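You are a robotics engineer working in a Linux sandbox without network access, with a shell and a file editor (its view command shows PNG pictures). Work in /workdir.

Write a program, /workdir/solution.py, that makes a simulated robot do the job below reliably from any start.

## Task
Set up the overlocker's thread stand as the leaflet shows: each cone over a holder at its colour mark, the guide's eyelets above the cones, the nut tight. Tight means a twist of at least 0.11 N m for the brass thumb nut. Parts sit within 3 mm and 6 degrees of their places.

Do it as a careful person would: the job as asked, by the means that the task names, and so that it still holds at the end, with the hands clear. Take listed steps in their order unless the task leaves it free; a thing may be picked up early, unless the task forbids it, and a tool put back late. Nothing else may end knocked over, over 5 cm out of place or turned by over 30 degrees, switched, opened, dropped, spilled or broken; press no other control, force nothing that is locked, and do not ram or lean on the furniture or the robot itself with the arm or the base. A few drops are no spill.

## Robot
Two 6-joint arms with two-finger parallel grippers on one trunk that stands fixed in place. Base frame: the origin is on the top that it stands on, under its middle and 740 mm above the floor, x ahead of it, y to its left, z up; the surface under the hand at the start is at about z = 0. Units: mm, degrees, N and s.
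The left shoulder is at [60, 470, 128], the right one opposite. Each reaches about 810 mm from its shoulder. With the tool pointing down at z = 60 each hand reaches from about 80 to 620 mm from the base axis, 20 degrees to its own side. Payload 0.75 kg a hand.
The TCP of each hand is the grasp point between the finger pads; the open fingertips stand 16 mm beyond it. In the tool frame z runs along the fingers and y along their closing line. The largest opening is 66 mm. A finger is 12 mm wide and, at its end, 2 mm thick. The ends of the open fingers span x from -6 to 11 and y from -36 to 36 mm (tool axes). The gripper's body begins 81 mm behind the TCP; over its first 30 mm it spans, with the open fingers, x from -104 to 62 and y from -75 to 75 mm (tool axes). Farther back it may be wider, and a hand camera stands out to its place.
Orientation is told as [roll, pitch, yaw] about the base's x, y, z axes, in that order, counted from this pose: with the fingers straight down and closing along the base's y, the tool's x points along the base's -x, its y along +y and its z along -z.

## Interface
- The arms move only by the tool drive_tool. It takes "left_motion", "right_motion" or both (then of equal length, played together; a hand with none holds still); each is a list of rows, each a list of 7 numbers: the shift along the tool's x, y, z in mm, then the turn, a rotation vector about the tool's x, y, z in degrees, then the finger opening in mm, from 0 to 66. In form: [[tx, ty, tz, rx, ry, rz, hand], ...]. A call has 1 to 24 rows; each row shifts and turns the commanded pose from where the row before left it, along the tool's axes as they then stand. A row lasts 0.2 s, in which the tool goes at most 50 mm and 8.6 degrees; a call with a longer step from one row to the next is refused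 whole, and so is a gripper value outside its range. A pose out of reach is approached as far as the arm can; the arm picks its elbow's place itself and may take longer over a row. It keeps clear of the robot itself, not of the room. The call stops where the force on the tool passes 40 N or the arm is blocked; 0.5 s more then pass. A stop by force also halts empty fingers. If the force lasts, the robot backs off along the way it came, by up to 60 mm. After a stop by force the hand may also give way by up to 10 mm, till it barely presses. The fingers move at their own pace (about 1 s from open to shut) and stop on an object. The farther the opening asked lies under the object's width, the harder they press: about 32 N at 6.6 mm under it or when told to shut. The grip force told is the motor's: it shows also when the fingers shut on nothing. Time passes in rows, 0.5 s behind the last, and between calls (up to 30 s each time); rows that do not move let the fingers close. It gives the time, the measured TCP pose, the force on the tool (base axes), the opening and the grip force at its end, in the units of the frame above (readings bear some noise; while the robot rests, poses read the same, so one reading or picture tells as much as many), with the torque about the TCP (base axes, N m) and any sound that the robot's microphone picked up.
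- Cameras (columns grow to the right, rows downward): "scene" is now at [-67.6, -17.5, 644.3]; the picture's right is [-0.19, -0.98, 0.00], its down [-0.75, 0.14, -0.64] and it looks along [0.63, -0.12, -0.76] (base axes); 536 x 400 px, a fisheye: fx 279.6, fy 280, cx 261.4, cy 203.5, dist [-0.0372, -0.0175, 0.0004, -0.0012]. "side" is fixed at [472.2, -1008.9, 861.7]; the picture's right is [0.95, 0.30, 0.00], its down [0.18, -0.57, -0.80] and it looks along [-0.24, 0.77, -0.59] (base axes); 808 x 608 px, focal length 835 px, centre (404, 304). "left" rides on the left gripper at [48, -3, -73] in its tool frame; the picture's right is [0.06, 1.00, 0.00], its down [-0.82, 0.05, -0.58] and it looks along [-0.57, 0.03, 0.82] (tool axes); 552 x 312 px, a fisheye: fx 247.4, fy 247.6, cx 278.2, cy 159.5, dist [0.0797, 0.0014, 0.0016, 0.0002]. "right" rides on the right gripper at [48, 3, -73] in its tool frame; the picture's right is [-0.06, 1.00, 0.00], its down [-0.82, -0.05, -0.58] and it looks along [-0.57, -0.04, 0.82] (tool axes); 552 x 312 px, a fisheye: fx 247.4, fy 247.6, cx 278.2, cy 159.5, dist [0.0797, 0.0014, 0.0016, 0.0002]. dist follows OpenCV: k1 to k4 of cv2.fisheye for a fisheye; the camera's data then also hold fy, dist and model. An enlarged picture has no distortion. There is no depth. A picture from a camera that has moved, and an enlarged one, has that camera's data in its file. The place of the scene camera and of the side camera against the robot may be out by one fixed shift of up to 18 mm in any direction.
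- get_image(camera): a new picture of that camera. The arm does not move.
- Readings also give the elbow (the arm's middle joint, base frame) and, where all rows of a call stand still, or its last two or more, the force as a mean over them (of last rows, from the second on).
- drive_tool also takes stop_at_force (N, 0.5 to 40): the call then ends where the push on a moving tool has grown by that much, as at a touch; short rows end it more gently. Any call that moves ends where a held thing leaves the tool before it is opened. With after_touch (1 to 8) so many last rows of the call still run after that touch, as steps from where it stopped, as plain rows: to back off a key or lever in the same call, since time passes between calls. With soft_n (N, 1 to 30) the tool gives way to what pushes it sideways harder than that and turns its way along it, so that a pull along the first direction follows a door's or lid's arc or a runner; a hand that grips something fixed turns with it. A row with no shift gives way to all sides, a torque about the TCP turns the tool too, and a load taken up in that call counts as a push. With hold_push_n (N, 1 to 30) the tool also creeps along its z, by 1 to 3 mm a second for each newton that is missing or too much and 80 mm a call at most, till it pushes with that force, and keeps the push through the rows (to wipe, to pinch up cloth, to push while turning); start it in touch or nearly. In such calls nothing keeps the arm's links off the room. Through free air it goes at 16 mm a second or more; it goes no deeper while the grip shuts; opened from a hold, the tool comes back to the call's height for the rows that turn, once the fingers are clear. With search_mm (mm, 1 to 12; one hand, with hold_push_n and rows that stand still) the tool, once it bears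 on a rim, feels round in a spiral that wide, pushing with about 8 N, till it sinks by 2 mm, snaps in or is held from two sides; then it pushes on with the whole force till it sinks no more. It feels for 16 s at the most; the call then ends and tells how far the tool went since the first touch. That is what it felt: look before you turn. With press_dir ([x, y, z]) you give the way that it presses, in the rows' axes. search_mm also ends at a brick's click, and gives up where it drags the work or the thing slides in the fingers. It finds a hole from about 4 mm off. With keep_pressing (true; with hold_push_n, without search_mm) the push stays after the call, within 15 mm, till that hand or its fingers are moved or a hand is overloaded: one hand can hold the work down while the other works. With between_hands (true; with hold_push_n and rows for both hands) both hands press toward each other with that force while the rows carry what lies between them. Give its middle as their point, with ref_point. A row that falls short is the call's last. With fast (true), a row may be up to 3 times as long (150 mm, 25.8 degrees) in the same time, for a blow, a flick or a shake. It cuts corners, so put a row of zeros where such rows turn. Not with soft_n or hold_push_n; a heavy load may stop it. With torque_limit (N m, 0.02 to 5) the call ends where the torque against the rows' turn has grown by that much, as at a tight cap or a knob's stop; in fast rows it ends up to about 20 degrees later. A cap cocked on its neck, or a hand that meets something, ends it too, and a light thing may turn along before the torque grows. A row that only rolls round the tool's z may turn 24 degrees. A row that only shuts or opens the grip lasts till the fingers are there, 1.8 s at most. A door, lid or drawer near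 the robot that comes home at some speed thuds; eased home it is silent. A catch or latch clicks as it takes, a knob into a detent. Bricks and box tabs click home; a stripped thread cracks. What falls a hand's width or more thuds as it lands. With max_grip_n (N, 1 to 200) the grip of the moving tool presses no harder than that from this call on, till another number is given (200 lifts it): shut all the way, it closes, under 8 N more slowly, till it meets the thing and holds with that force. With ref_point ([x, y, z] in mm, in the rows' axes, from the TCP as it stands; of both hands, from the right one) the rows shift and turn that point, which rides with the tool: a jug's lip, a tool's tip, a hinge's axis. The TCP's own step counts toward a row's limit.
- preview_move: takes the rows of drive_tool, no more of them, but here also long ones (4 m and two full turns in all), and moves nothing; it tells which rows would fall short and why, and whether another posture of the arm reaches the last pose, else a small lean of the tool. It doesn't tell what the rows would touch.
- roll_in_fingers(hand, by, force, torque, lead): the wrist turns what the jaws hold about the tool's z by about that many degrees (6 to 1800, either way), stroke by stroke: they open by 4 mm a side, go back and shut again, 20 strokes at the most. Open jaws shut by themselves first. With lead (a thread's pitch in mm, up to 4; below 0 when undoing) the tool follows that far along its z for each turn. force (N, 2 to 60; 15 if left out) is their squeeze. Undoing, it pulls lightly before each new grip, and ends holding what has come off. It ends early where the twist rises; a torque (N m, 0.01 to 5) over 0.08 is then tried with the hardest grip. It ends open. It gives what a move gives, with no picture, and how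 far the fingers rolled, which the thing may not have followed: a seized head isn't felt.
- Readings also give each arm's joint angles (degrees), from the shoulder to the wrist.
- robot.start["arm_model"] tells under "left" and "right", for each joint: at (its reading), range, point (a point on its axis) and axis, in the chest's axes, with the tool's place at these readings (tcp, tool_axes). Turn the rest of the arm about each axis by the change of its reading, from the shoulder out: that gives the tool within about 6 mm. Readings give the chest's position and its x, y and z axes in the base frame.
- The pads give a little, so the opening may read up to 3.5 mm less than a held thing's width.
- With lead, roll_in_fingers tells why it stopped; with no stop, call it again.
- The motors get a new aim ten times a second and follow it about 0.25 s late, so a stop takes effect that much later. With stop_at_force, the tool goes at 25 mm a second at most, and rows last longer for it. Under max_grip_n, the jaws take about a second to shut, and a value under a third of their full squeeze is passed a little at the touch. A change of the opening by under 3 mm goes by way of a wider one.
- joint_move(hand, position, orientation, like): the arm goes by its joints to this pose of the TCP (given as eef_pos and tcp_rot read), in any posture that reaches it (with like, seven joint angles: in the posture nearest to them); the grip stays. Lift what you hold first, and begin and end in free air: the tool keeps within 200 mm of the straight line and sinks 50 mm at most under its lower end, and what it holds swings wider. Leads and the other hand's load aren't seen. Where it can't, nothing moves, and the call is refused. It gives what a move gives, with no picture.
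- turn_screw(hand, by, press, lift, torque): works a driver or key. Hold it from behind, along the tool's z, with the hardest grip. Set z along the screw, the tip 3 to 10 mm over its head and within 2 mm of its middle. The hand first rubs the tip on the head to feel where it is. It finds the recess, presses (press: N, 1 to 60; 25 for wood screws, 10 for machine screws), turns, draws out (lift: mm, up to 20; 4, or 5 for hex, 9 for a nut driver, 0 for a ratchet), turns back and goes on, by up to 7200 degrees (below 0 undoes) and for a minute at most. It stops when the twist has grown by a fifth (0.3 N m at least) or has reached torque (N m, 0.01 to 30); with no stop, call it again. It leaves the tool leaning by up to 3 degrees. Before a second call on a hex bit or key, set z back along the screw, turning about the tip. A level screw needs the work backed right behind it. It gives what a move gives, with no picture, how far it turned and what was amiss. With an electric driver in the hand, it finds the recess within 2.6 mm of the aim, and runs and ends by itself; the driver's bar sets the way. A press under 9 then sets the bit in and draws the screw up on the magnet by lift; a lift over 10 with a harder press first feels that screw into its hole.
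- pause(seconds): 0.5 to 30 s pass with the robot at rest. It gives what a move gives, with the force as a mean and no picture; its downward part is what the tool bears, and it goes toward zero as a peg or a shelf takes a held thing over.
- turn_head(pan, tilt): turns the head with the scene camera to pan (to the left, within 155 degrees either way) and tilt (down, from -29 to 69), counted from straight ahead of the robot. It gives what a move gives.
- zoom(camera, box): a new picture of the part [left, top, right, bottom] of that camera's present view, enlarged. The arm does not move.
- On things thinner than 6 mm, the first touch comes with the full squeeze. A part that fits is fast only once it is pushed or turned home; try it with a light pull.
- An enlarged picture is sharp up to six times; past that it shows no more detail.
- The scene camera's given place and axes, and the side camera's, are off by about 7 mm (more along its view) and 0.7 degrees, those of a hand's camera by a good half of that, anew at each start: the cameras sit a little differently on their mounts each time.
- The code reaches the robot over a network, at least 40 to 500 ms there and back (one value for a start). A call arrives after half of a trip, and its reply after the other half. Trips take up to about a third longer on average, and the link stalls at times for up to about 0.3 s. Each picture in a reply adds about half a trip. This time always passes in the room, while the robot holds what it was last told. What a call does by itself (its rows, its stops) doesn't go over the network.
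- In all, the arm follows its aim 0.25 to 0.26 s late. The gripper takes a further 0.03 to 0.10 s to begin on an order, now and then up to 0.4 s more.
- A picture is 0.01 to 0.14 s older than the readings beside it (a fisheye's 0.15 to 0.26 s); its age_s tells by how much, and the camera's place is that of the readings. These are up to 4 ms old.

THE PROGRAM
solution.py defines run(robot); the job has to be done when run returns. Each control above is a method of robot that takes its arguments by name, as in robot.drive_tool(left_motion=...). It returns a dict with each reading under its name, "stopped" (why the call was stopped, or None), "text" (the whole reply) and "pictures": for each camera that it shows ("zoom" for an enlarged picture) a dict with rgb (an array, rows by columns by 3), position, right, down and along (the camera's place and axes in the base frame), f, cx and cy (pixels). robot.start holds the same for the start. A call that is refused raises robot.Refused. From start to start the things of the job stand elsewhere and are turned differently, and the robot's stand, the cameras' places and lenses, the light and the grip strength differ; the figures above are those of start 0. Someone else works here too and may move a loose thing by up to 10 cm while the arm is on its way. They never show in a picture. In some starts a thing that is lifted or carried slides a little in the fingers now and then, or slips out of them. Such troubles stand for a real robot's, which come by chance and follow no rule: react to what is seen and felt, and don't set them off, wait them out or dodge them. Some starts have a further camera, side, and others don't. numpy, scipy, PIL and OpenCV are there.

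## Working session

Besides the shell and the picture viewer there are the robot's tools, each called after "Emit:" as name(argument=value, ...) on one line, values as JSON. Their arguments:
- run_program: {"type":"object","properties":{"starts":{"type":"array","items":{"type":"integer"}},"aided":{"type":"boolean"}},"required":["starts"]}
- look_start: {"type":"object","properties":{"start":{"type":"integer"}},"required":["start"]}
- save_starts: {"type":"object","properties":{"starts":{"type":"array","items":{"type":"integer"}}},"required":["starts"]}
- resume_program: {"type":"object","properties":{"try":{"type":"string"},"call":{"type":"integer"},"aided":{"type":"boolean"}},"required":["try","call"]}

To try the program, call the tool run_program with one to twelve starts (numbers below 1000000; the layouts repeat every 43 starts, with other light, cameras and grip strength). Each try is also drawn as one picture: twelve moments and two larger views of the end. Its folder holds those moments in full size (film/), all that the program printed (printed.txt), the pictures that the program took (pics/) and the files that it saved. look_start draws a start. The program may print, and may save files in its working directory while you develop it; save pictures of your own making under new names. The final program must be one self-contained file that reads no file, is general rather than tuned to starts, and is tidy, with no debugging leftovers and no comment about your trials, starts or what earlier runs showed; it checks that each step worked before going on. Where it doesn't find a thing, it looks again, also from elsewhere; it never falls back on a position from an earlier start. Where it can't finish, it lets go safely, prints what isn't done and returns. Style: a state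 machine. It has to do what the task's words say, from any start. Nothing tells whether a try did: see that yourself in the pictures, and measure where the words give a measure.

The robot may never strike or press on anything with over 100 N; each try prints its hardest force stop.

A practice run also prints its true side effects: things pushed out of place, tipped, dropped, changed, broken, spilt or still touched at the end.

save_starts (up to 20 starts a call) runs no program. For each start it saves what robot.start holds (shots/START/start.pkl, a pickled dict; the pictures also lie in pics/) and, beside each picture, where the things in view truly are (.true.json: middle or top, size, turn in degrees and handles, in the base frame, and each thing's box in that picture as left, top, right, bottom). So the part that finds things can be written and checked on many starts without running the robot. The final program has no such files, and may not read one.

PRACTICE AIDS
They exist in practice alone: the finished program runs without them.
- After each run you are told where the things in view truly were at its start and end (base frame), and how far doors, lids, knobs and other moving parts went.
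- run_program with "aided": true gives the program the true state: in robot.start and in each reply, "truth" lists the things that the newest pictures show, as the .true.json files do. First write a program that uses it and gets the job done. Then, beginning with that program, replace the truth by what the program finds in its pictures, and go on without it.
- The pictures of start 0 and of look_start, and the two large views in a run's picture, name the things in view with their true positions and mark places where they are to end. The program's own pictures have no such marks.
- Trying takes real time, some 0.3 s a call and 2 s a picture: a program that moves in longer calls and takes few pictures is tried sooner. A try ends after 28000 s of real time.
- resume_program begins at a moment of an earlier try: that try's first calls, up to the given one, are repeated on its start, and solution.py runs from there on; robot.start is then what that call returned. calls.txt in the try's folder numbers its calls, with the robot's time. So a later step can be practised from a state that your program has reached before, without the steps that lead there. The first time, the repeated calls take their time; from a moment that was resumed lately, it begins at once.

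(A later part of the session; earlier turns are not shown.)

```bash
cd /workdir; grep -n "DROP" runs/031_start*/log.txt; sed -n '/DROP teal/,$p' runs/031_start3/log.txt | head -70 | cut -c1-220; sed -n '/#66 /q;p' runs/031_start3/log.txt | tail -12 | cut -c1-200
```

```text
runs/031_start19/log.txt:75:DROP holder share 0.18 [338. 463.  58.]
runs/031_start19/log.txt:121:DROP holder share 0.60 [363. 294. 113.]
runs/031_start19/log.txt:168:DROP holder share 0.53 [276. 409. 112.]
runs/031_start19/log.txt:260:DROP yellow cone share 0.43 [ 348. -277.  149.]
runs/031_start19/log.txt:451:DROP lower mast share 0.80 [392. 112. 135.]
runs/031_start20/log.txt:77:DROP holder share 0.33 [206. 297. 113.]
runs/031_start20/log.txt:359:DROP upper mast share 0.79 [351.  51. 151.]
runs/031_start25/log.txt:47:DROP holder share 0.78 [211.  19. 111.]
runs/031_start25/log.txt:144:DROP holder share 0.11 [307. 314.  34.]
runs/031_start25/log.txt:246:DROP yellow cone share 0.88 [303. 112. 111.]
runs/031_start25/log.txt:421:DROP lower mast share 0.90 [312.  53. 137.]
runs/031_start3/log.txt:240:DROP teal cone share 0.57 [  21. -187.  109.]
DROP teal cone share 0.57 [  21. -187.  109.]
   !! 313 drive_tool None ['heard: thud']
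PRINT carry: the teal cone is not in the fingers
#315 t510 r705 recover
   move#321 r 1 [ 77. -78. 225.] err [-0.2 -0.9  0.2] slack 109 g 16.0
   move#322 r 1 [ 77. -78. 256.] err [ 0.8 -0.1  0.2] slack 89 g 66.0
#322 t518 r713 survey
   move#323 r 3 [ 295. -520.  250.] err [ 1.2 -1.1  1.6] slack 195 g 66.0
#325 t524 r719 take_stock
   scene finds#329 cteal []
   scene fallen#332 cteal 1.00 [ -18. -182.   29.] axis [-0.91 -0.41 -0.08]
#332 t524 r732 choose
#332 t524 r735 fetch cteal right lean 54 turn 0 from [ -18. -182.   29.] to [370. 175.   0.] RELAY axis [-0.91 -0.41 -0.08] -> [0. 0. 1.] pinch [ 0.  0. 84.]
   move#334 r 3 [-135. -234.   70.] err [-0.4 -2.4  0.8] slack 239 g 66.0
   find#336 scteal 0.91 n175 [ 2.82  0.99  2.46 -0.09  0.29 -3.88]
   move#337 r 2 [-106. -221.   33.] err [ 1.  -0.3 -0.3] slack 276 g 66.0
   creep True calls 2 [-1.71  1.52  7.94] -> [-0.1   0.41  2.5 ]
   lower 2.5 [-102.6 -222.7   25.5] F [ 2.3 -1.7  3.4] g 66.0
   move#342 r 1 [-102. -223.   57.] err [ 1.1 -0.5 -2.9] slack 272 g 44.8
#342 t553 r754 carry
PRINT carry: the right arm has no free way to [367. 169. 106.]
#342 t553 r760 recover
#345 t561 r767 set_aside
#345 t561 r767 carry
PRINT carry: the right arm has no free way to [ 70. 218. 106.]
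#345 t561 r773 recover
#348 t570 r782 set_aside
#348 t570 r782 carry
PRINT carry: the right arm has no free way to [ 70. 218. 106.]
#348 t570 r788 recover
#351 t579 r794 set_aside
#351 t579 r795 carry
PRINT carry: the right arm has no free way to [ 70. 218. 106.]
#351 t579 r802 recover
#354 t588 r810 set_aside
#354 t588 r811 carry
PRINT carry: the right arm has no free way to [ 70. 218. 106.]
#354 t588 r817 recover
#357 t597 r824 set_aside
#357 t597 r824 carry
PRINT carry: the right arm has no free way to [ 70. 218. 106.]
#357 t597 r831 recover
#360 t606 r838 set_aside
#360 t606 r838 carry
PRINT carry: the right arm has no free way to [ 70. 218. 106.]
#360 t606 r844 recover
#363 t615 r852 set_aside
#363 t615 r852 carry
PRINT carry: the right arm has no free way to [ 70. 218. 106.]
#363 t615 r859 recover
#366 t624 r866 set_aside
#366 t624 r866 carry
PRINT carry: the right arm has no free way to [ 70. 218. 106.]
#366 t624 r873 recover
#369 t634 r880 set_aside
#369 t634 r880 carry
PRINT carry: the right arm has no free way to [ 70. 218. 106.]
#369 t634 r886 recover
#372 t642 r893 set_aside
#372 t642 r893 carry
PRINT carry: the right arm has no free way to [ 70. 218. 106.]
#372 t642 r900 recover
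#375 t652 r907 set_aside
#375 t652 r907 carry
PRINT carry: the right arm has no free way to [ 70. 218. 106.]
#375 t652 r913 recover
#378 t661 r921 set_aside
#378 t661 r921 carry
PRINT carry: the right arm has no free way to [ 70. 218. 106.]
#378 t661 r928 recover
   fingers True [-3.07 -3.04  4.44  0.05 -0.5  -0.13]
   stand False [0. 0. 0. 0. 0. 0.]
   move#53 r 3 [ 206. -126.  208.] err [ 1.2 -0.6  2.4] slack 136 g 66.0
   stand True [ 0.15 -2.03 -0.4  -0.17  0.23  0.13]
   move#56 r 3 [ 121. -210.  183.] err [1.1 0.8 1. ] slack 304 g 30.0
   stand True [-0.16  0.65  0.43  0.01  0.22 -0.02]
   move#59 r 3 [ 172. -169.  228.] err [ 1.6  1.4 -1.6] slack 185 g 66.0
   stand True [-0.06 -0.84 -0.03 -0.05 -0.12  0.09]
#61 t82 r132 choose
#61 t82 r132 fetch HOLDER right lean 30 turn 43 from [196. 170.   0.] to [ 142. -167.   16.] 
   move#62 r 3 [190. 140.  72.] err [-1.3  2.9 -2. ] slack 63 g 66.0
   find#64 sHOLDER 0.11 n26 [ 8.29 -7.61  0.9   0.03  0.03  0.  ]
```

View /workdir/runs/031_start3/film.png

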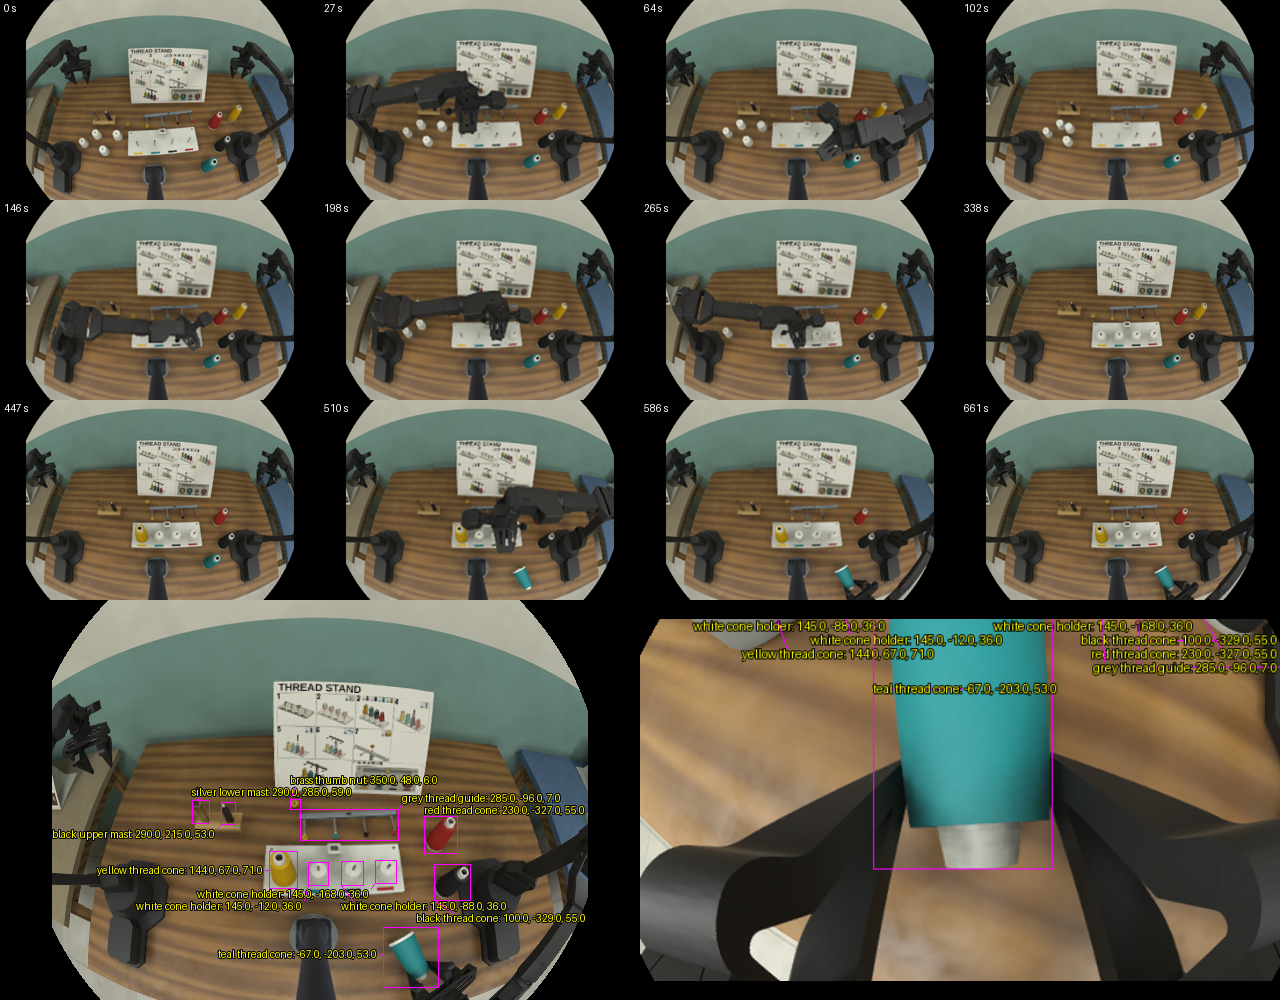

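```bash
cd /workdir && sed -n '75,330p' runs/031_start19/log.txt | grep -v "move#\|stand True\|creep True" | cut -c1-200 | head -150
```

```text
DROP holder share 0.18 [338. 463.  58.]
PRINT carry: the holder is not in the fingers
#101 t173 r223 recover
#108 t182 r231 survey
#111 t186 r236 take_stock
   scene finds#113 HOLDER [(0.99, 343.0, 463.0, 0.0, 48)]
#113 t186 r241 choose
#113 t186 r241 fetch HOLDER left lean 0 turn -49 from [343. 463.   0.] to [297.  17.  16.] 
   find#116 sHOLDER 0.99 n188 [-0.74 -0.45  0.32 -0.19  0.04 -0.03]
   lower 1.5 [346.  462.5  25.2] F [ 1.6 -1.6  7.9] g 65.9
#122 t204 r258 carry
#124 t212 r271 align
   find#126 sHOLDER 0.92 n163 [ 0.09 -0.32 -0.17 -0.09  0.11  0.02]
#128 t216 r281 insert
   lower 11.7 [-0.41  0.15 72.13  0.01 -0.04 -0.1 ] F [-4.6  8.2  4.4] g 44.4
   lower 9.5 [-0.32  0.43 15.9  -0.09 -0.1   0.28] F [-0.3  2.8 12.2] g 44.4
#138 t234 r305 release
#142 t241 r314 check
   find#144 sHOLDER 0.87 n127 [ 0.16 -0.08  0.42  0.03  0.08  1.28]
   HEAD#149 holder 0.98 n130 [ -0.03   0.09   0.02   0.03   0.   -43.53]
#149 t251 r329 take_stock
#150 t251 r332 choose
#150 t251 r332 fetch HOLDER left lean 10 turn -75 from [354. 372.   0.] to [296.  95.  16.] 
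   find#153 sHOLDER 0.99 n187 [-0.84 -0.47  0.41 -0.12  0.05  0.02]
   lower 2.5 [355.  371.1  24.5] F [-0.3  0.6  7.3] g 65.9
#159 t270 r350 carry
DROP holder share 0.60 [363. 294. 113.]
   !! 161 drive_tool None ['heard: thud']
PRINT carry: the holder is not in the fingers
#163 t278 r361 recover
#170 t288 r370 survey
#173 t293 r376 take_stock
   scene finds#175 HOLDER [(0.99, 360.0, 265.0, 0.0, 32)]
#175 t293 r382 choose
#175 t293 r382 fetch HOLDER left lean 0 turn -116 from [360. 265.   0.] to [296.  95.  16.] 
   find#178 sHOLDER 0.98 n189 [-0.49 -0.22  0.06  0.01  0.05  0.02]
   lower 2.0 [359.  262.3  23.8] F [ 2.4 -1.5  6.5] g 65.9
#184 t314 r404 carry
#185 t319 r411 align
   find#187 sHOLDER 0.93 n155 [ 0.47  0.75  0.24  0.19 -0.01 -0.  ]
#189 t323 r420 insert
   lower 9.4 [ 1.42  0.18 65.99  0.65 -0.33  0.74] F [-3.7  7.2  0.3] g 41.8
   lower 10.3 [ 0.62 -0.39 15.55 -0.04 -0.17  0.03] F [ 2.9  0.7 14.7] g 41.8
#203 t346 r451 release
#207 t352 r458 check
   find#209 sHOLDER 0.95 n137 [ 0.29 -0.56 -0.03 -0.05  0.07 -0.9 ]
   HEAD#213 holder 0.98 n129 [-0.3  -0.14  0.02 -0.   -0.01 57.83]
#213 t361 r471 take_stock
#214 t361 r474 choose
#214 t361 r474 fetch HOLDER left lean -20 turn -60 from [227. 461.   0.] to [296. 173.  16.] 
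   find#217 sHOLDER 0.99 n172 [ 0.99 -1.57 -0.4  -0.16  0.08 -0.01]
   lower 2.7 [234.9 461.3  21.8] F [-1.5 -1.1  4. ] g 65.9
#223 t379 r490 carry
DROP holder share 0.53 [276. 409. 112.]
   !! 225 drive_tool None ['heard: thud']
PRINT carry: the holder is not in the fingers
#227 t387 r501 recover
#234 t397 r508 survey
#237 t402 r514 take_stock
   scene finds#243 HOLDER []
   scene fallen#246 HOLDER 1.00 [227. 401.  24.] axis [ 0.98 -0.13 -0.18]
#246 t402 r537 choose
#246 t402 r544 fetch HOLDER left lean 99 turn 0 from [227. 401.  24.] to [116. 219.  25.] RELAY axis [ 0.98 -0.13 -0.18] -> [ 0.21 -0.96 -0.19] pinch [ 0.  0. 24.]
   find#249 sHOLDER 1.00 n140 [ 0.73  1.17  1.9   0.2  -0.15  0.07]
   lower 1.4 [256.4 398.1  29.3] F [-0.7 -1.2  3.3] g 65.9
#255 t434 r568 carry
#256 t438 r575 align
   find#258 sHOLDER 0.98 n127 [ 0.17 -0.09 -0.   -0.21 -0.11 -0.05]
#260 t442 r585 set_down
   lower 9.1 [-22.74  -1.16  -5.84  -0.31   0.51  -0.15] F [ 0.1  1.  12.1] g 40.0
#262 t447 r591 release
#266 t454 r598 survey
#269 t460 r605 take_stock
#270 t460 r608 choose
#270 t460 r610 fetch HOLDER left lean 54 turn 0 from [116. 219.  25.] to [145. -25.   0.] RELAY axis [ 0.21 -0.96 -0.19] -> [0. 0. 1.] pinch [ 0.  0. 24.]
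   find#273 sHOLDER 0.80 n150 [ 2.96 -2.36 -1.84 -0.16 -0.82  0.58]
   lower 1.5 [120.2 188.8  23.4] F [ 1.2 -1.4  5.3] g 65.9
#279 t481 r628 carry
#281 t489 r638 align
   find#283 sHOLDER 0.92 n107 [-0.37 -0.07 -0.28 -0.17  0.39  0.01]
   stand False [0. 0. 0. 0. 0. 0.]
#285 t493 r647 set_down
   lower 6.5 [ 0.49 -0.18 -0.39  0.03  0.03 -0.01] F [-2.1  4.8  7.8] g 40.3
#287 t497 r652 release
#291 t504 r658 survey
#295 t513 r669 take_stock
#296 t513 r672 choose
#296 t513 r672 fetch HOLDER left lean 10 turn 100 from [145. -25.   0.] to [296. 173.  16.] 
   find#300 sHOLDER 0.99 n188 [ 0.27 -0.99 -1.27  0.06  0.06  0.  ]
   lower 3.5 [145.3 -25.   23.9] F [-1.4  5.1  4. ] g 65.9
#305 t533 r690 carry
#306 t539 r698 align
   find#308 sHOLDER 0.97 n163 [-0.21  0.13  0.01  0.04 -0.03 -0.  ]
#310 t543 r706 insert
   lower 10.4 [ 0.31 -0.49 68.68 -0.57 -0.12  0.39] F [-5.3  5.5  0. ] g 44.0
   lower 10.3 [ 0.18 -0.36 15.63 -0.08 -0.02 -0.02] F [-1.6  2.6 15.9] g 44.0
#318 t558 r724 release
#322 t565 r729 check
   find#324 sHOLDER 0.86 n115 [ 0.36 -0.08  0.43 -0.04  0.02 -1.02]
   HEAD#328 holder 0.93 n123 [   0.06    0.69   -0.01   -0.01    0.01 -151.96]
#328 t573 r739 take_stock
#329 t573 r741 choose
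#329 t573 r741 fetch cyellow right lean 40 turn 68 from [ 310. -346.    0.] to [296. 173.  16.] 
   find#332 scyellow 0.99 n214 [ 0.05 -1.35 -0.46 -0.32 -0.17 -1.36]
   lower 2.2 [ 305.4 -350.1   91.6] F [-3.7 -2.8  4.7] g 65.9
#340 t594 r756 carry
DROP yellow cone share 0.43 [ 348. -277.  149.]
   !! 342 drive_tool None ['heard: thud']
PRINT carry: the yellow cone is not in the fingers
#344 t603 r764 recover
#351 t612 r771 survey
#354 t618 r776 take_stock
   scene finds#360 cyellow []
   scene fallen#374 cyellow 0.88 [ 338. -278.   29.] axis [-0.86 -0.5  -0.09]
#374 t618 r829 choose
#374 t618 r830 fetch cyellow right lean -54 turn 150 from [ 338. -278.   29.] to [  70. -225.    0.] RELAY axis [-0.86 -0.5  -0.09] -> [0. 0. 1.] pinch [ 0.  0. 57.]
   find#377 scyellow 0.76 n219 [ 1.35  0.42  0.48  0.19 -0.5   1.55]
   lower 1.9 [ 288.3 -311.6   32.9] F [-3.  -4.   3.3] g 65.5
#386 t668 r845 carry
#388 t681 r860 align
   find#390 scyellow 0.91 n239 [-0.61 -0.15 -0.51  0.17 -0.01 -0.67]
#392 t685 r867 set_down
   lower 8.5 [ 1.98 -0.22  0.72 -0.36 -1.28  0.35] F [ 0.9 -3.4 14.9] g 47.4
#394 t690 r871 release
#398 t697 r876 survey
#402 t707 r883 take_stock
#403 t707 r884 choose
#403 t707 r884 fetch cyellow right lean 40 turn 100 from [  70. -225.    0.] to [296. 173.  16.] 
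   find#406 scyellow 1.00 n216 [ 2.12  0.03 -0.22 -0.15  0.15 -1.19]
   lower 3.3 [  72.2 -229.3   93.6] F [ 1.7 -2.   5.1] g 65.9
#412 t726 r897 carry
#414 t735 r907 align
   find#416 scyellow 0.91 n174 [ 0.04 -0.13  0.3  -0.18  0.13  0.44]
   stand False [0. 0. 0. 0. 0. 0.]
#418 t739 r913 insert
   !! 419 drive_tool stopped in row 4 (right hand): the force on the tool passed its limit at 40 N (the readings are from after the stop); the commanded pose is now the measured one []
PRINT insert: stopped in row 4 (right hand): the force on the tool passed its limit at 40 N (the readings are from after the stop); the commanded pose is now the measured one
#419 t741 r914 recover
#422 t745 r917 set_aside
#423 t746 r919 carry
#424 t752 r925 align
   find#426 scyellow 0.92 n174 [ 0.05 -0.13 -0.52  0.03 -0.03 -0.05]
#428 t756 r932 set_down
   lower 4.3 [ 0.05  1.42  0.31  0.39  0.23 -0.22] F [-1.   0.6  7.6] g 45.1
#430 t760 r935 release
#434 t766 r940 survey
#438 t776 r947 take_stock
#439 t776 r949 choose
#439 t776 r949 fetch cyellow left lean 0 turn -57 from [145. 175.   0.] to [296. 173.  16.] 
   find#442 scyellow 0.99 n318 [-0.85 -0.56 -1.03  0.01 -0.12  0.96]
```

View /workdir/runs/031_start19/film.png

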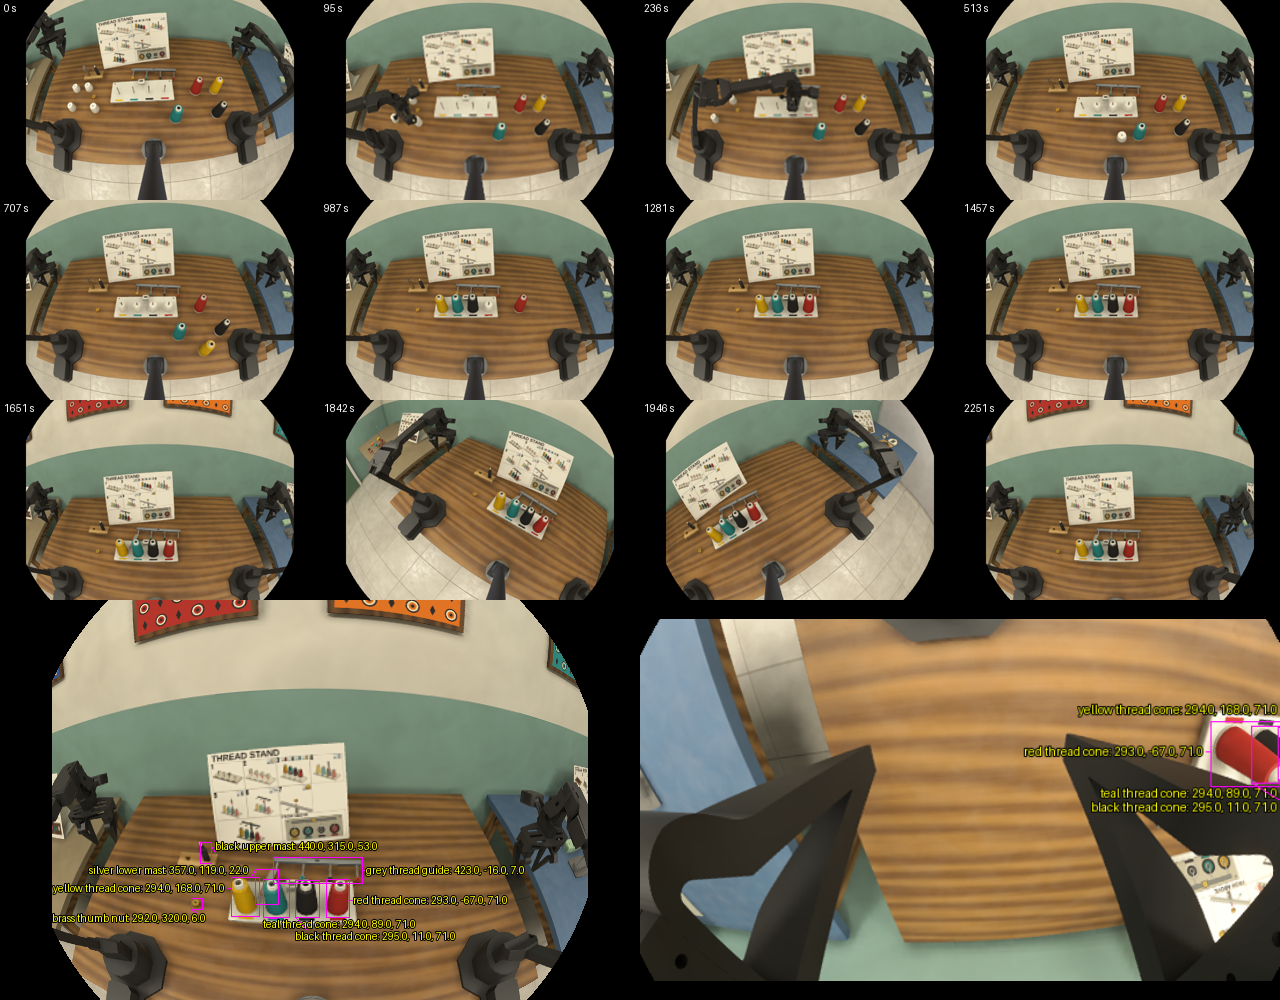

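```bash
cd /workdir && sed -n '/^#412 t726/,/^#423/p' runs/031_start19/log.txt | cut -c1-200; sed -n '/DROP lower/,$p' runs/031_start19/log.txt | grep -v "move#\|stand True\|creep True" | cut -c1-170 | head -120
```

```text
#412 t726 r897 carry
   move#414 r 3 [294. 169. 183.] err [ 2.4  2.4 -3.5] slack 18 g 45.1
#414 t735 r907 align
   find#416 scyellow 0.91 n174 [ 0.04 -0.13  0.3  -0.18  0.13  0.44]
   stand False [0. 0. 0. 0. 0. 0.]
#418 t739 r913 insert
   !! 419 drive_tool stopped in row 4 (right hand): the force on the tool passed its limit at 40 N (the readings are from after the stop); the commanded pose is now the measured one []
PRINT insert: stopped in row 4 (right hand): the force on the tool passed its limit at 40 N (the readings are from after the stop); the commanded pose is now the measured one
#419 t741 r914 recover
#422 t745 r917 set_aside
   move#423 r 1 [293. 170. 182.] err [ 0.6  0.5 -4.9] slack 17 g 45.1
#423 t746 r919 carry
DROP lower mast share 0.80 [392. 112. 135.]
   !! 618 drive_tool None ['heard: thud']
PRINT carry: the lower mast is not in the fingers
#620 t1083 r1236 recover
#627 t1093 r1244 check
   find#629 sLOWER 0.38 n118 [ 4.62  0.26  0.04  0.86 -0.01  4.22]
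   HEAD#633 lower mast 0.36 n101 [ -4.55 -15.8   -0.01   0.02  -0.     2.98]
PRINT check: the lower mast is not where it was put
#633 t1101 r1257 recover
#635 t1104 r1259 survey
#637 t1106 r1261 take_stock
   scene finds#642 LOWER [(0.63, 32.0, -613.0, 0.0, -83)]
   scene fallen#666 LOWER 0.73 [443. 114.  17.] axis [-0.09 -1.    0.01]
#666 t1106 r1371 choose
#666 t1106 r1371 search
   scene finds#673 LOWER [(0.61, 32.0, -613.0, 0.0, -84)]
   scene fallen#697 LOWER 0.84 [426.   2.  45.] axis [-0.06  0.99  0.15]
#697 t1156 r1487 choose
#697 t1156 r1488 fetch LOWER left lean -36 turn 90 from [426.   2.  45.] to [170.  50.   0.] RELAY axis [-0.06  0.99  0.15] -> [0. 0. 1.] pinch [ 0.  0. 75.]
   find#700 sLOWER 0.49 n172 [-2.94 -2.29  0.66 -0.2  -0.03 -0.22]
   find#702 sLOWER 0.54 n186 [-2.41 -1.53  1.68  0.13 -0.08  1.13]
PRINT fetch: the lower mast is not where it was
#702 t1217 r1500 recover
#706 t1224 r1505 survey
#709 t1231 r1512 take_stock
   scene finds#714 LOWER [(0.6, -20.0, -657.0, 0.0, -93)]
   scene fallen#738 LOWER 0.71 [267. 124.  83.] axis [-0.43 -0.16  0.89]
#738 t1231 r1619 choose
#738 t1231 r1619 search
   scene finds#745 LOWER []
   scene fallen#758 LOWER 0.92 [474. 121.   1.] axis [-0.02 -1.   -0.07]
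#758 t1281 r1685 choose
PRINT choose: no lower mast is within reach
#758 t1281 r1685 recover
#760 t1312 r1688 survey
#762 t1313 r1690 take_stock
   scene finds#767 LOWER []
   scene fallen#791 LOWER 0.83 [422. -15.  48.] axis [-0.01  1.    0.1 ]
#791 t1313 r1797 choose
#791 t1313 r1797 search
   scene finds#798 LOWER [(0.62, -20.0, -658.0, 0.0, -93)]
   scene fallen#822 LOWER 0.71 [454.  28.  -3.] axis [-0.45  0.68  0.58]
   scene finds#829 LOWER [(0.74, -9.0, 48.0, 0.0, -80)]
   scene fallen#835 LOWER 1.00 [ 448. -150.    6.] axis [0.04 1.   0.04]
#835 t1413 r1945 choose
#835 t1413 r1945 fetch LOWER left lean -45 turn 180 from [ 448. -150.    6.] to [120. 150.   0.] RELAY axis [0.04 1.   0.04] -> [0. 0. 1.] pinch [-0.2   0.01 75.01]
   find#839 sLOWER 0.00 n0 [-0.08 -0.2  -1.79  3.   -0.12 -0.12]
   find#841 sLOWER 0.20 n85 [ -3.5  -18.24   7.4    1.36  -3.25  -0.39]
PRINT fetch: the lower mast is not where it was
#841 t1441 r1958 recover
#845 t1447 r1963 survey
#849 t1456 r1973 take_stock
   scene finds#854 LOWER []
   scene fallen#878 LOWER 0.89 [  52. -665.    9.] axis [-0.26  0.36  0.89]
#878 t1456 r2081 choose
#878 t1456 r2081 search
   scene finds#885 LOWER [(0.61, -20.0, -657.0, 0.0, -94)]
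   scene fallen#909 LOWER 0.89 [  47. -610.   44.] axis [-0.27  0.29  0.92]
   scene finds#916 LOWER [(0.74, -9.0, 48.0, 0.0, -80)]
   scene fallen#928 LOWER 0.90 [427. -20.  39.] axis [-0.2  -0.97  0.14]
   scene finds#935 LOWER []
   scene fallen#959 LOWER 0.85 [428. 105.  52.] axis [-0.   -1.   -0.08]
   scene finds#966 LOWER []
   scene fallen#972 LOWER 0.98 [467.  13.   1.] axis [0.05 1.   0.04]
#972 t1650 r2388 choose
#972 t1650 r2388 fetch LOWER left lean -63 turn 180 from [467.  13.   1.] to [195. 150.   0.] RELAY axis [0.05 1.   0.04] -> [0. 0. 1.] pinch [-0.67 -0.   75.03]
   find#975 sLOWER 0.76 n128 [ 0.69  5.93  2.13  1.3  -1.15 -6.63]
   creep False calls 12 [ 2.99 -1.61  9.24] -> [ 1.5  -0.78  5.38]
   lower 5.4 [467.1  91.3  20.6] F [-7.3  6.8 14.6] g 40.0
   !! 990 drive_tool stopped in row 1 (left hand): the force on the tool passed its limit at 40 N (the readings are from after the stop); the commanded pose is now the me
PRINT fetch: stopped in row 1 (left hand): the force on the tool passed its limit at 40 N (the readings are from after the stop); the commanded pose is now the measured o
#990 t1696 r2407 recover
#996 t1704 r2412 survey
#999 t1712 r2418 take_stock
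#999 t1712 r2418 choose
#999 t1712 r2418 fetch LOWER left lean -63 turn 180 from [461.  16.  -0.] to [195. 150.   0.] RELAY axis [0.07 1.   0.06] -> [0. 0. 1.] pinch [ 0.  0. 75.]
   find#1003 sLOWER 0.61 n96 [-3.64  3.66  1.09 -0.64  0.11  0.98]
   find#1005 sLOWER 0.32 n113 [-20.05  -0.23  17.15  -8.57  -5.23   1.96]
PRINT fetch: the lower mast is not where it was
#1005 t1724 r2427 recover
#1009 t1730 r2431 survey
#1012 t1737 r2436 take_stock
   scene finds#1017 LOWER []
   scene fallen#1041 LOWER 0.89 [462. 127.   7.] axis [-0.23 -0.95  0.21]
#1041 t1737 r2524 choose
#1041 t1737 r2524 search
   scene finds#1048 LOWER []
   scene fallen#1072 LOWER 0.89 [440.  19.  26.] axis [ 0.24  0.95 -0.22]
   scene finds#1079 LOWER [(0.72, -9.0, 48.0, 0.0, -80)]
   scene fallen#1085 LOWER 0.97 [457. -31.   2.] axis [-0.11 -0.99  0.06]
#1085 t1842 r2647 choose
#1085 t1842 r2647 fetch LOWER right lean -63 turn 180 from [457. -31.   2.] to [ 220. -225.    0.] RELAY axis [-0.11 -0.99  0.06] -> [0. 0. 1.] pinch [ 0.  0. 75.]
   find#1088 sLOWER 0.00 n0 [-0.23 -2.44 -4.99 -2.99 -0.11  0.19]
   find#1090 sLOWER 0.22 n75 [ -7.59  11.77 -14.57  -1.5   -3.4   -0.53]
PRINT fetch: the lower mast is not where it was
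#1090 t1868 r2656 recover
#1094 t1875 r2661 survey
#1097 t1882 r2666 take_stock
   scene finds#1102 LOWER [(0.61, 33.0, -618.0, 0.0, -88)]
   scene fallen#1111 LOWER 0.93 [462. 127.   8.] axis [-0.24 -0.95  0.2 ]
#1111 t1882 r2704 choose
#1111 t1882 r2704 search
   scene finds#1118 LOWER []
   scene fallen#1127 LOWER 0.95 [462. 122.   8.] axis [-0.23 -0.95  0.21]
   scene finds#1134 LOWER [(0.73, -9.0, 48.0, 0.0, -80)]
   scene fallen#1139 LOWER 0.92 [459. 119.   8.] axis [-0.17 -0.98  0.13]
   scene finds#1146 LOWER []
   scene fallen#1151 LOWER 0.97 [425.  86.  48.] axis [-0.03 -1.   -0.03]
   scene finds#1157 LOWER [(0.85, 542.0, 89.0, 0.0, -82)]
   scene fallen#1181 LOWER 0.87 [ 441. -140.   17.] axis [ 0.08  1.   -0.03]
   left finds#1189 LOWER []
   left fallen#1195 LOWER 0.93 [457.  22.   6.] axis [-0.03 -1.   -0.03]
   left finds#1203 LOWER []
   left fallen#1209 LOWER 0.98 [ 446. -155.   -2.] axis [ 0.06  1.   -0.01]
   left finds#1217 LOWER []
   left fallen#1222 LOWER 1.00 [423. 134.  45.] axis [-0.11 -0.99  0.06]
   left finds#1230 LOWER []
   left fallen#1254 LOWER 0.75 [246. 150.  66.] axis [-0.19  0.74  0.65]
   right finds#1263 LOWER []
   right fallen#1268 LOWER 0.98 [458.  30.   4.] axis [-0.01 -1.   -0.07]
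```

```bash
cd /workdir && sed -n '/DROP lower/,$p' runs/031_start25/log.txt | grep -v "move#\|stand True\|creep True" | cut -c1-170 | head -70; echo; sed -n '/DROP upper/,$p' runs/031_start20/log.txt | grep -v "stand True\|creep True\|wind#" | cut -c1-170 | head -150
```

```text
DROP lower mast share 0.90 [312.  53. 137.]
   !! 571 drive_tool None ['heard: thud']
PRINT carry: the lower mast is not in the fingers
#573 t1060 r1210 recover
#580 t1070 r1218 check
   find#582 sLOWER 0.47 n148 [-7.25 -5.07  1.58 -0.58  0.55  0.34]
   HEAD#586 lower mast 0.36 n116 [ 15.16 -13.52   0.02  -0.09   0.01  -1.39]
PRINT check: the lower mast is not where it was put
#586 t1079 r1230 recover
#588 t1083 r1232 survey
#590 t1085 r1235 take_stock
   scene finds#595 LOWER []
   scene fallen#619 LOWER 0.70 [202.  21.  44.] axis [ 0.96  0.04 -0.29]
#619 t1085 r1342 choose
#619 t1085 r1342 search
   scene finds#626 LOWER []
   scene fallen#650 LOWER 0.82 [234.   3.  18.] axis [0.4  0.27 0.88]
#650 t1138 r1456 choose
PRINT choose: no lower mast is within reach
#650 t1138 r1456 recover
#652 t1193 r1459 survey
#654 t1194 r1462 take_stock
   scene finds#659 LOWER []
   scene fallen#683 LOWER 0.77 [  37. -669.   46.] axis [-0.1  0.8  0.6]
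#683 t1194 r1565 choose
#683 t1194 r1565 search
   scene finds#690 LOWER []
   scene fallen#714 LOWER 0.73 [  61. -661.   44.] axis [0.05 0.97 0.23]
   scene finds#721 LOWER []
   scene fallen#745 LOWER 0.88 [ 396. -108.   68.] axis [ 0.17  0.96 -0.23]
#745 t1301 r1798 choose
#745 t1301 r1799 fetch LOWER left lean -54 turn 90 from [ 396. -108.   68.] to [ 95. 225.   0.] RELAY axis [ 0.17  0.96 -0.23] -> [0. 0. 1.] pinch [ 0.  0. 50.]
   find#749 sLOWER 0.33 n135 [-6.69 -1.34 -2.3   0.63 -0.21  0.04]
   find#751 sLOWER 0.29 n109 [-28.22 -12.51 -14.86  -2.36   4.55  -0.9 ]
PRINT fetch: the lower mast is not where it was
#751 t1374 r1816 recover
#755 t1380 r1821 survey
#759 t1389 r1831 take_stock
   scene finds#764 LOWER []
   scene fallen#788 LOWER 0.76 [  42. -681.   71.] axis [ 0.38  0.86 -0.34]
#788 t1389 r1933 choose
#788 t1389 r1933 search
   scene finds#795 LOWER []
   scene fallen#819 LOWER 0.73 [  61. -716.   16.] axis [ 0.25  0.97 -0.06]
   scene finds#826 LOWER []
   scene fallen#835 LOWER 0.92 [445.  29.   4.] axis [-0.22  0.95  0.24]
#835 t1498 r2098 choose
#835 t1498 r2098 fetch LOWER left lean -63 turn 180 from [445.  29.   4.] to [ 70. 200.   0.] RELAY axis [-0.22  0.95  0.24] -> [0. 0. 1.] pinch [ 0.  0. 75.]
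   find#838 sLOWER 0.58 n156 [-2.02  0.13  3.79  8.56 -1.13 -9.01]
   find#840 sLOWER 0.56 n234 [-3.78  1.5   6.72  8.48 -3.11  4.11]
PRINT fetch: the lower mast is not where it was
#840 t1534 r2111 recover
#844 t1541 r2116 survey
#847 t1548 r2123 take_stock
   scene finds#852 LOWER []
   scene fallen#876 LOWER 0.84 [  30. -648.   65.] axis [-0.1   0.78  0.62]
#876 t1548 r2220 choose
#876 t1548 r2220 search
   scene finds#883 LOWER []
   scene fallen#907 LOWER 0.82 [  29. -645.   68.] axis [-0.1   0.78  0.62]
   scene finds#914 LOWER [(0.71, 514.0, 64.0, 0.0, -90)]
   scene fallen#938 LOWER 0.87 [ 406. -111.   56.] axis [ 0.03  1.   -0.07]
   scene finds#945 LOWER [(0.71, -5.0, -48.0, 0.0, -90)]
   scene fallen#951 LOWER 0.95 [451.  17.  -7.] axis [-0.07  1.    0.05]
#951 t1719 r2448 choose
PRINT choose: no lower mast is within reach
#951 t1719 r2448 recover
#953 t1741 r2450 survey
#955 t1742 r2453 take_stock
   scene finds#960 LOWER []

DROP upper mast share 0.79 [351.  51. 151.]
   !! 447 drive_tool None ['heard: thud']
PRINT carry: the upper mast is not in the fingers
#449 t768 r931 recover
   move#455 l 1 [304. -35. 232.] err [ 0.2  0.1 -3.2] slack 25 g 16.0
   move#456 l 1 [304. -25. 257.] err [-0.6  1.2  4.4] slack 18 g 65.5
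#456 t777 r937 check
   find#458 sUPPER 0.40 n119 [ 4.54 -1.75  2.68  0.45  0.31  2.3 ]
   move#459 l 3 [295. 520. 250.] err [ 0.3  1.  -0.7] slack 203 g 65.5
   HEAD#462 upper mast 0.30 n94 [-11.44   1.83  -0.02  -0.    -0.01  -2.45]
PRINT check: the upper mast is not where it was put
#462 t785 r947 recover
#464 t788 r949 survey
#466 t790 r951 take_stock
   scene finds#471 UPPER []
   scene fallen#476 UPPER 0.94 [355.  69.   1.] axis [0.23 0.97 0.08]
#476 t790 r974 choose
#476 t790 r975 fetch UPPER left lean -54 turn 180 from [355.  69.   1.] to [245. 175.  -0.] RELAY axis [0.23 0.97 0.08] -> [0. 0. 1.] pinch [ 0.  0. 50.]
   move#478 l 3 [373. 150.  65.] err [-0.6  0.1 -0.9] slack 191 g 65.5
   find#480 sUPPER 0.92 n263 [-4.19  4.56 -0.29  2.66  4.01  1.59]
   move#481 l 2 [367. 120.  24.] err [-1.1  2.7 -3.3] slack 185 g 39.5
   lower 2.5 [367.  120.5  18. ] F [-10.9   8.4   5.9] g 39.7
   move#485 l 1 [367. 119.  50.] err [-1.7  1.7 -3.7] slack 181 g 16.9
#485 t820 r987 carry
   move#487 l 3 [257. 173.  66.] err [ 0.7 -0.7 -0.1] slack 117 g 16.9
#487 t829 r994 align
   find#489 sUPPER 0.90 n193 [-0.04 -0.17 -0.36 -0.08  1.1   0.48]
#491 t833 r1001 set_down
   move#492 l 1 [258. 172.  57.] err [ 0.   0.3 -1.1] slack 117 g 16.9
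   lower 7.7 [-0.29 -0.07 -0.2   0.11 -0.05  0.44] F [-0.2  1.1  9.8] g 16.9
#493 t838 r1005 release
   move#496 l 1 [274. 171.  64.] err [-0.7  0.4 -0.2] slack 102 g 32.9
   move#497 l 1 [305. 166.  86.] err [-1.4  0.4 -0.8] slack 74 g 65.9
#497 t844 r1009 survey
   move#498 l 3 [295. 520. 250.] err [ 0.1 -0.7  0.3] slack 201 g 65.9
#500 t850 r1014 take_stock
#500 t850 r1015 choose
#500 t850 r1015 fetch UPPER left lean -40 turn 180 from [245. 175.  -0.] to [303. -42. 106.] 
   move#501 l 3 [297. 168. 107.] err [-0.1 -0.4  0.1] slack 99 g 65.9
   find#503 sUPPER 0.91 n263 [ 0.2  -0.34  0.22  0.04 -0.31  0.29]
   move#504 l 2 [255. 173.  64.] err [-0.8 -0.4 -1.8] slack 146 g 39.9
   lower 3.1 [253.6 175.   55. ] F [-3.3  2.2  4.1] g 39.9
   move#509 l 1 [254. 175.  86.] err [ 0.2  1.  -2.1] slack 141 g 16.9
#509 t868 r1027 carry
   !! 510 drive_tool None ['left hand out of reach, approached as far as the arm can: row 11 (row 11: joint 5 at its end (1 is at the shoulder); short by 4.0 mm and 5.0 d
PRINT carry: the left arm falls short
#511 t874 r1035 recover
#514 t878 r1038 set_aside
#514 t878 r1038 carry
   move#515 l 3 [225. 218.  68.] err [ 0.  -0.2 -0.4] slack 161 g 16.9
#515 t880 r1040 align
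   find#517 sUPPER 0.83 n192 [ 0.2   0.76 -0.77  0.64 -0.83  0.61]
   stand False [0. 0. 0. 0. 0. 0.]
#519 t884 r1047 set_down
   move#520 l 1 [225. 217.  60.] err [-0.   0.1 -1.1] slack 167 g 16.9
   lower 7.8 [ 0.38  0.08 -0.67 -0.11 -0.02 -0.11] F [-2.3  2.5 11.2] g 16.9
#521 t889 r1050 release
   move#524 l 1 [231. 208.  70.] err [-1.   0.3 -0. ] slack 152 g 32.9
   move#525 l 1 [246. 182. 107.] err [-0.9  0.6 -0.6] slack 114 g 65.9
#525 t895 r1055 survey
   move#526 l 3 [295. 520. 250.] err [ 0.5 -0.5  0.4] slack 200 g 65.9
#528 t901 r1060 take_stock
#528 t901 r1060 choose
#528 t901 r1060 fetch UPPER left lean 30 turn 270 from [220. 225.   0.] to [303. -42. 106.] 
   move#529 l 3 [188. 204. 123.] err [-0.8  1.   0.2] slack 240 g 65.9
   find#531 sUPPER 0.90 n260 [ 0.53 -0.17 -0.11 -0.12 -0.06  0.09]
   move#532 l 2 [218. 222.  68.] err [ 0.3  0.  -0.2] slack 276 g 33.8
   lower 1.3 [218.1 225.5  60.7] F [ 0.4 -2.6  5.9] g 33.8
   move#537 l 1 [218. 226.  91.] err [-0.5  0.5 -0.2] slack 265 g 10.8
#537 t918 r1073 carry
   move#539 l 3 [303. -40. 199.] err [0.1 0.6 0.8] slack 67 g 10.8
#539 t928 r1085 align
   find#541 sUPPER 0.73 n165 [ 0.62  0.61 -0.52  2.37 -0.9   1.61]
#543 t932 r1093 insert
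   move#544 l 1 [303. -38. 199.] err [ 0.2 -0.2 -0.5] slack 75 g 10.8
   move#545 l 1 [303. -38. 192.] err [0.8 1.1 0.8] slack 80 g 10.8
   lower 9.8 [ -0.91   0.44 117.75   0.69   0.3   -0.25] F [-1.2  5.4  1.8] g 10.8
   move#550 l 1 [303. -38. 167.] err [-0.   0.4  0.3] slack 87 g 10.8
   lower 10.3 [ -0.34   0.19 105.55   0.27   0.32  -0.27] F [-7.5 10.7  4.9] g 10.8
#551 t946 r1107 release
   move#554 l 1 [304. -28. 182.] err [-0.8  1.3 -1.5] slack 90 g 27.0
   move#555 l 1 [304.   1. 225.] err [0.5 0.7 1.5] slack 89 g 65.9
#555 t952 r1112 check
   find#557 sUPPER 0.86 n239 [ 0.35  0.57 -1.08 -0.21  0.18 -0.82]
   move#558 l 3 [295. 520. 250.] err [-0.1 -0.4  0.5] slack 202 g 65.9
   HEAD#561 upper mast 0.86 n219 [ 0.73 -0.09  0.    0.11 -0.01  0.09]
#561 t960 r1121 take_stock
#561 t960 r1121 choose
#561 t960 r1121 fetch GUIDE right lean 0 turn 90 from [420. -85.   0.] to [303. -42. 176.] 
   move#562 r 3 [420. -82.  74.] err [-0.1  0.3 -0.2] slack 64 g 65.9
   find#564 sGUIDE 0.87 n381 [ 0.71  1.25 -0.53 -0.01 -0.04  0.15]
   move#565 r 2 [422. -80.  27.] err [ 0.2 -0.4 -0.7] slack 75 g 38.0
   lower 1.7 [420.8 -81.5  20.3] F [1.8 2.5 4.9] g 38.0
   move#569 r 1 [421. -81.  51.] err [-0.  -0.2 -3.8] slack 70 g 15.4
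#569 t978 r1134 carry
   move#570 r 3 [281. -39. 239.] err [ 0.6 -0.2 -3.2] slack 38 g 15.2
#570 t985 r1145 align
   find#572 sGUIDE 0.86 n249 [-0.11  0.24  0.04  0.18 -0.05 -0.  ]
   find#576 mateguide 0.94 n144 [ 0.53 -0.32  0.35  0.07  0.06 -0.37]
#576 t992 r1157 insert
   move#577 r 1 [303. -39. 239.] err [ 0.1 -0.7  1. ] slack 29 g 15.2
   move#578 r 1 [302. -40. 232.] err [ 0.6  0.5 -3. ] slack 37 g 15.2
   lower 11.9 [  0.73   0.47 197.79  -0.69   0.29  -0.06] F [ 0.7 -1.5  4.7] g 15.2
   move#580 r 1 [303. -40. 216.] err [-0.6  0.9 -1.3] slack 43 g 15.2
   lower 8.3 [  1.34   1.23 189.31   0.4   -0.03  -0.04] F [-5.3 -9.8  5.6] g 15.2
   stir 2.5 [  1.11   1.53 189.21   0.4    0.07  -0.04] F [ -6.  -10.2   3.6]
   stir 4 [ -0.38   2.63 189.31   0.4    0.07   0.16] F [ -7.7 -11.9   2.3]
   lower -4.0 [ -0.65   1.56 191.7    0.5   -0.03   0.16] F [ 9.2 16.8  3.6] g 15.2
   move#588 r 1 [303. -39. 216.] err [-0.1  0.   0.3] slack 43 g 15.2
   lower 8.8 [ -0.05   1.72 184.39  -0.79   0.28   0.16] F [ 0.4 -1.9  2.8] g 15.2
   move#598 r 1 [303. -38. 198.] err [ 0.2 -0.1  0.1] slack 48 g 15.2
   lower 10.1 [  0.07   1.51 175.54  -0.19   0.18  -0.12] F [-11.8 -18.6  -0.3] g 15.2
#599 t1030 r1194 release
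   move#602 r 1 [304. -38. 216.] err [-0.5 -1.3  1.3] slack 40 g 31.2
   move#603 r 1 [303. -39. 252.] err [-1.  -1.6  1.4] slack 23 g 65.9
#603 t1036 r1199 check
   find#605 sGUIDE 0.91 n392 [-0.26  0.16  0.07 -0.05 -0.1  -0.12]
   move#606 r 3 [ 295. -520.  250.] err [0.4 0.  1.9] slack 205 g 65.9
   HEAD#609 guide 0.97 n635 [-0.6  -0.2   0.29 -0.   -0.06 -0.2 ]
#609 t1045 r1208 take_stock
#609 t1045 r1208 choose
#609 t1045 r1208 fetch NUT right lean 4 turn 120 from [120. -50.   0.] to [303. -42. 195.] 
   move#611 r 3 [121. -53.  74.] err [0.4 0.9 0.4] slack 177 g 65.9
   find#613 sNUT 0.82 n148 [ 2.17 -0.01 -0.46 -0.33 -0.    0.  ]
   move#614 r 2 [122. -48.  27.] err [-0.6 -1.1 -0.5] slack 190 g 46.0
   lower 2.9 [121.2 -49.9  19.4] F [-0.8  0.3  4.3] g 46.0
   move#619 r 1 [121. -51.  50.] err [-0.4 -0.1  2.2] slack 184 g 23.0
#619 t1066 r1227 carry
   move#620 r 3 [303. -42. 237.] err [ 0.1 -0.8  1.4] slack 44 g 23.0
#620 t1074 r1238 align
   find#622 sNUT 0.81 n109 [ 0.09 -0.01  0.13 -0.08 -0.22 -0.  ]
   find#626 matenut 0.95 n162 [ 0.13 -0.45  0.29  0.17 -0.32 -0.14]
#626 t1081 r1253 insert
   move#627 r 1 [303. -42. 237.] err [-0.5 -0.1 -2.3] slack 46 g 23.0
   move#628 r 1 [302. -43. 230.] err [-0.4 -0.5  1.4] slack 52 g 23.0
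   lower 10.6 [ -0.41   0.94 197.26  -0.88  -0.36  -0.04] F [-2.1 -4.7 -0.3] g 23.0
   lower 4.3 [ -0.68   1.17 194.96  -1.06  -0.46  -0.04] F [-3.3 -4.2  1.6] g 23.0
#631 t1090 r1264 release
   move#634 r 1 [303. -43. 234.] err [-0.3 -0.2  0.7] slack 43 g 39.0
   move#635 r 1 [302. -45. 269.] err [-0.9 -0.8  1.1] slack 25 g 65.9
#635 t1096 r1271 check
   find#637 sNUT 0.79 n143 [ 0.03  0.41  0.51 -0.25 -0.    0.05]
   move#638 r 3 [ 295. -520.  250.] err [ 1.  -1.1  3.6] slack 204 g 65.9
   HEAD#641 nut 0.88 n156 [ -0.28  -0.27  -0.     0.01  -0.01 -60.4 ]
#641 t1104 r1283 take_stock
#641 t1104 r1283 choose
#641 t1104 r1283 tighten
   move#642 r 3 [300. -48. 262.] err [ 0.7 -0.1  1.6] slack 46 g 65.9
   find#644 matenut 0.98 n175 [-0.23  0.81 -0.13 -0.21 -0.39 -0.18]
   move#645 r 1 [303. -42. 212.] err [-0.6 -0.4 -0.1] slack 69 g 37.8
```

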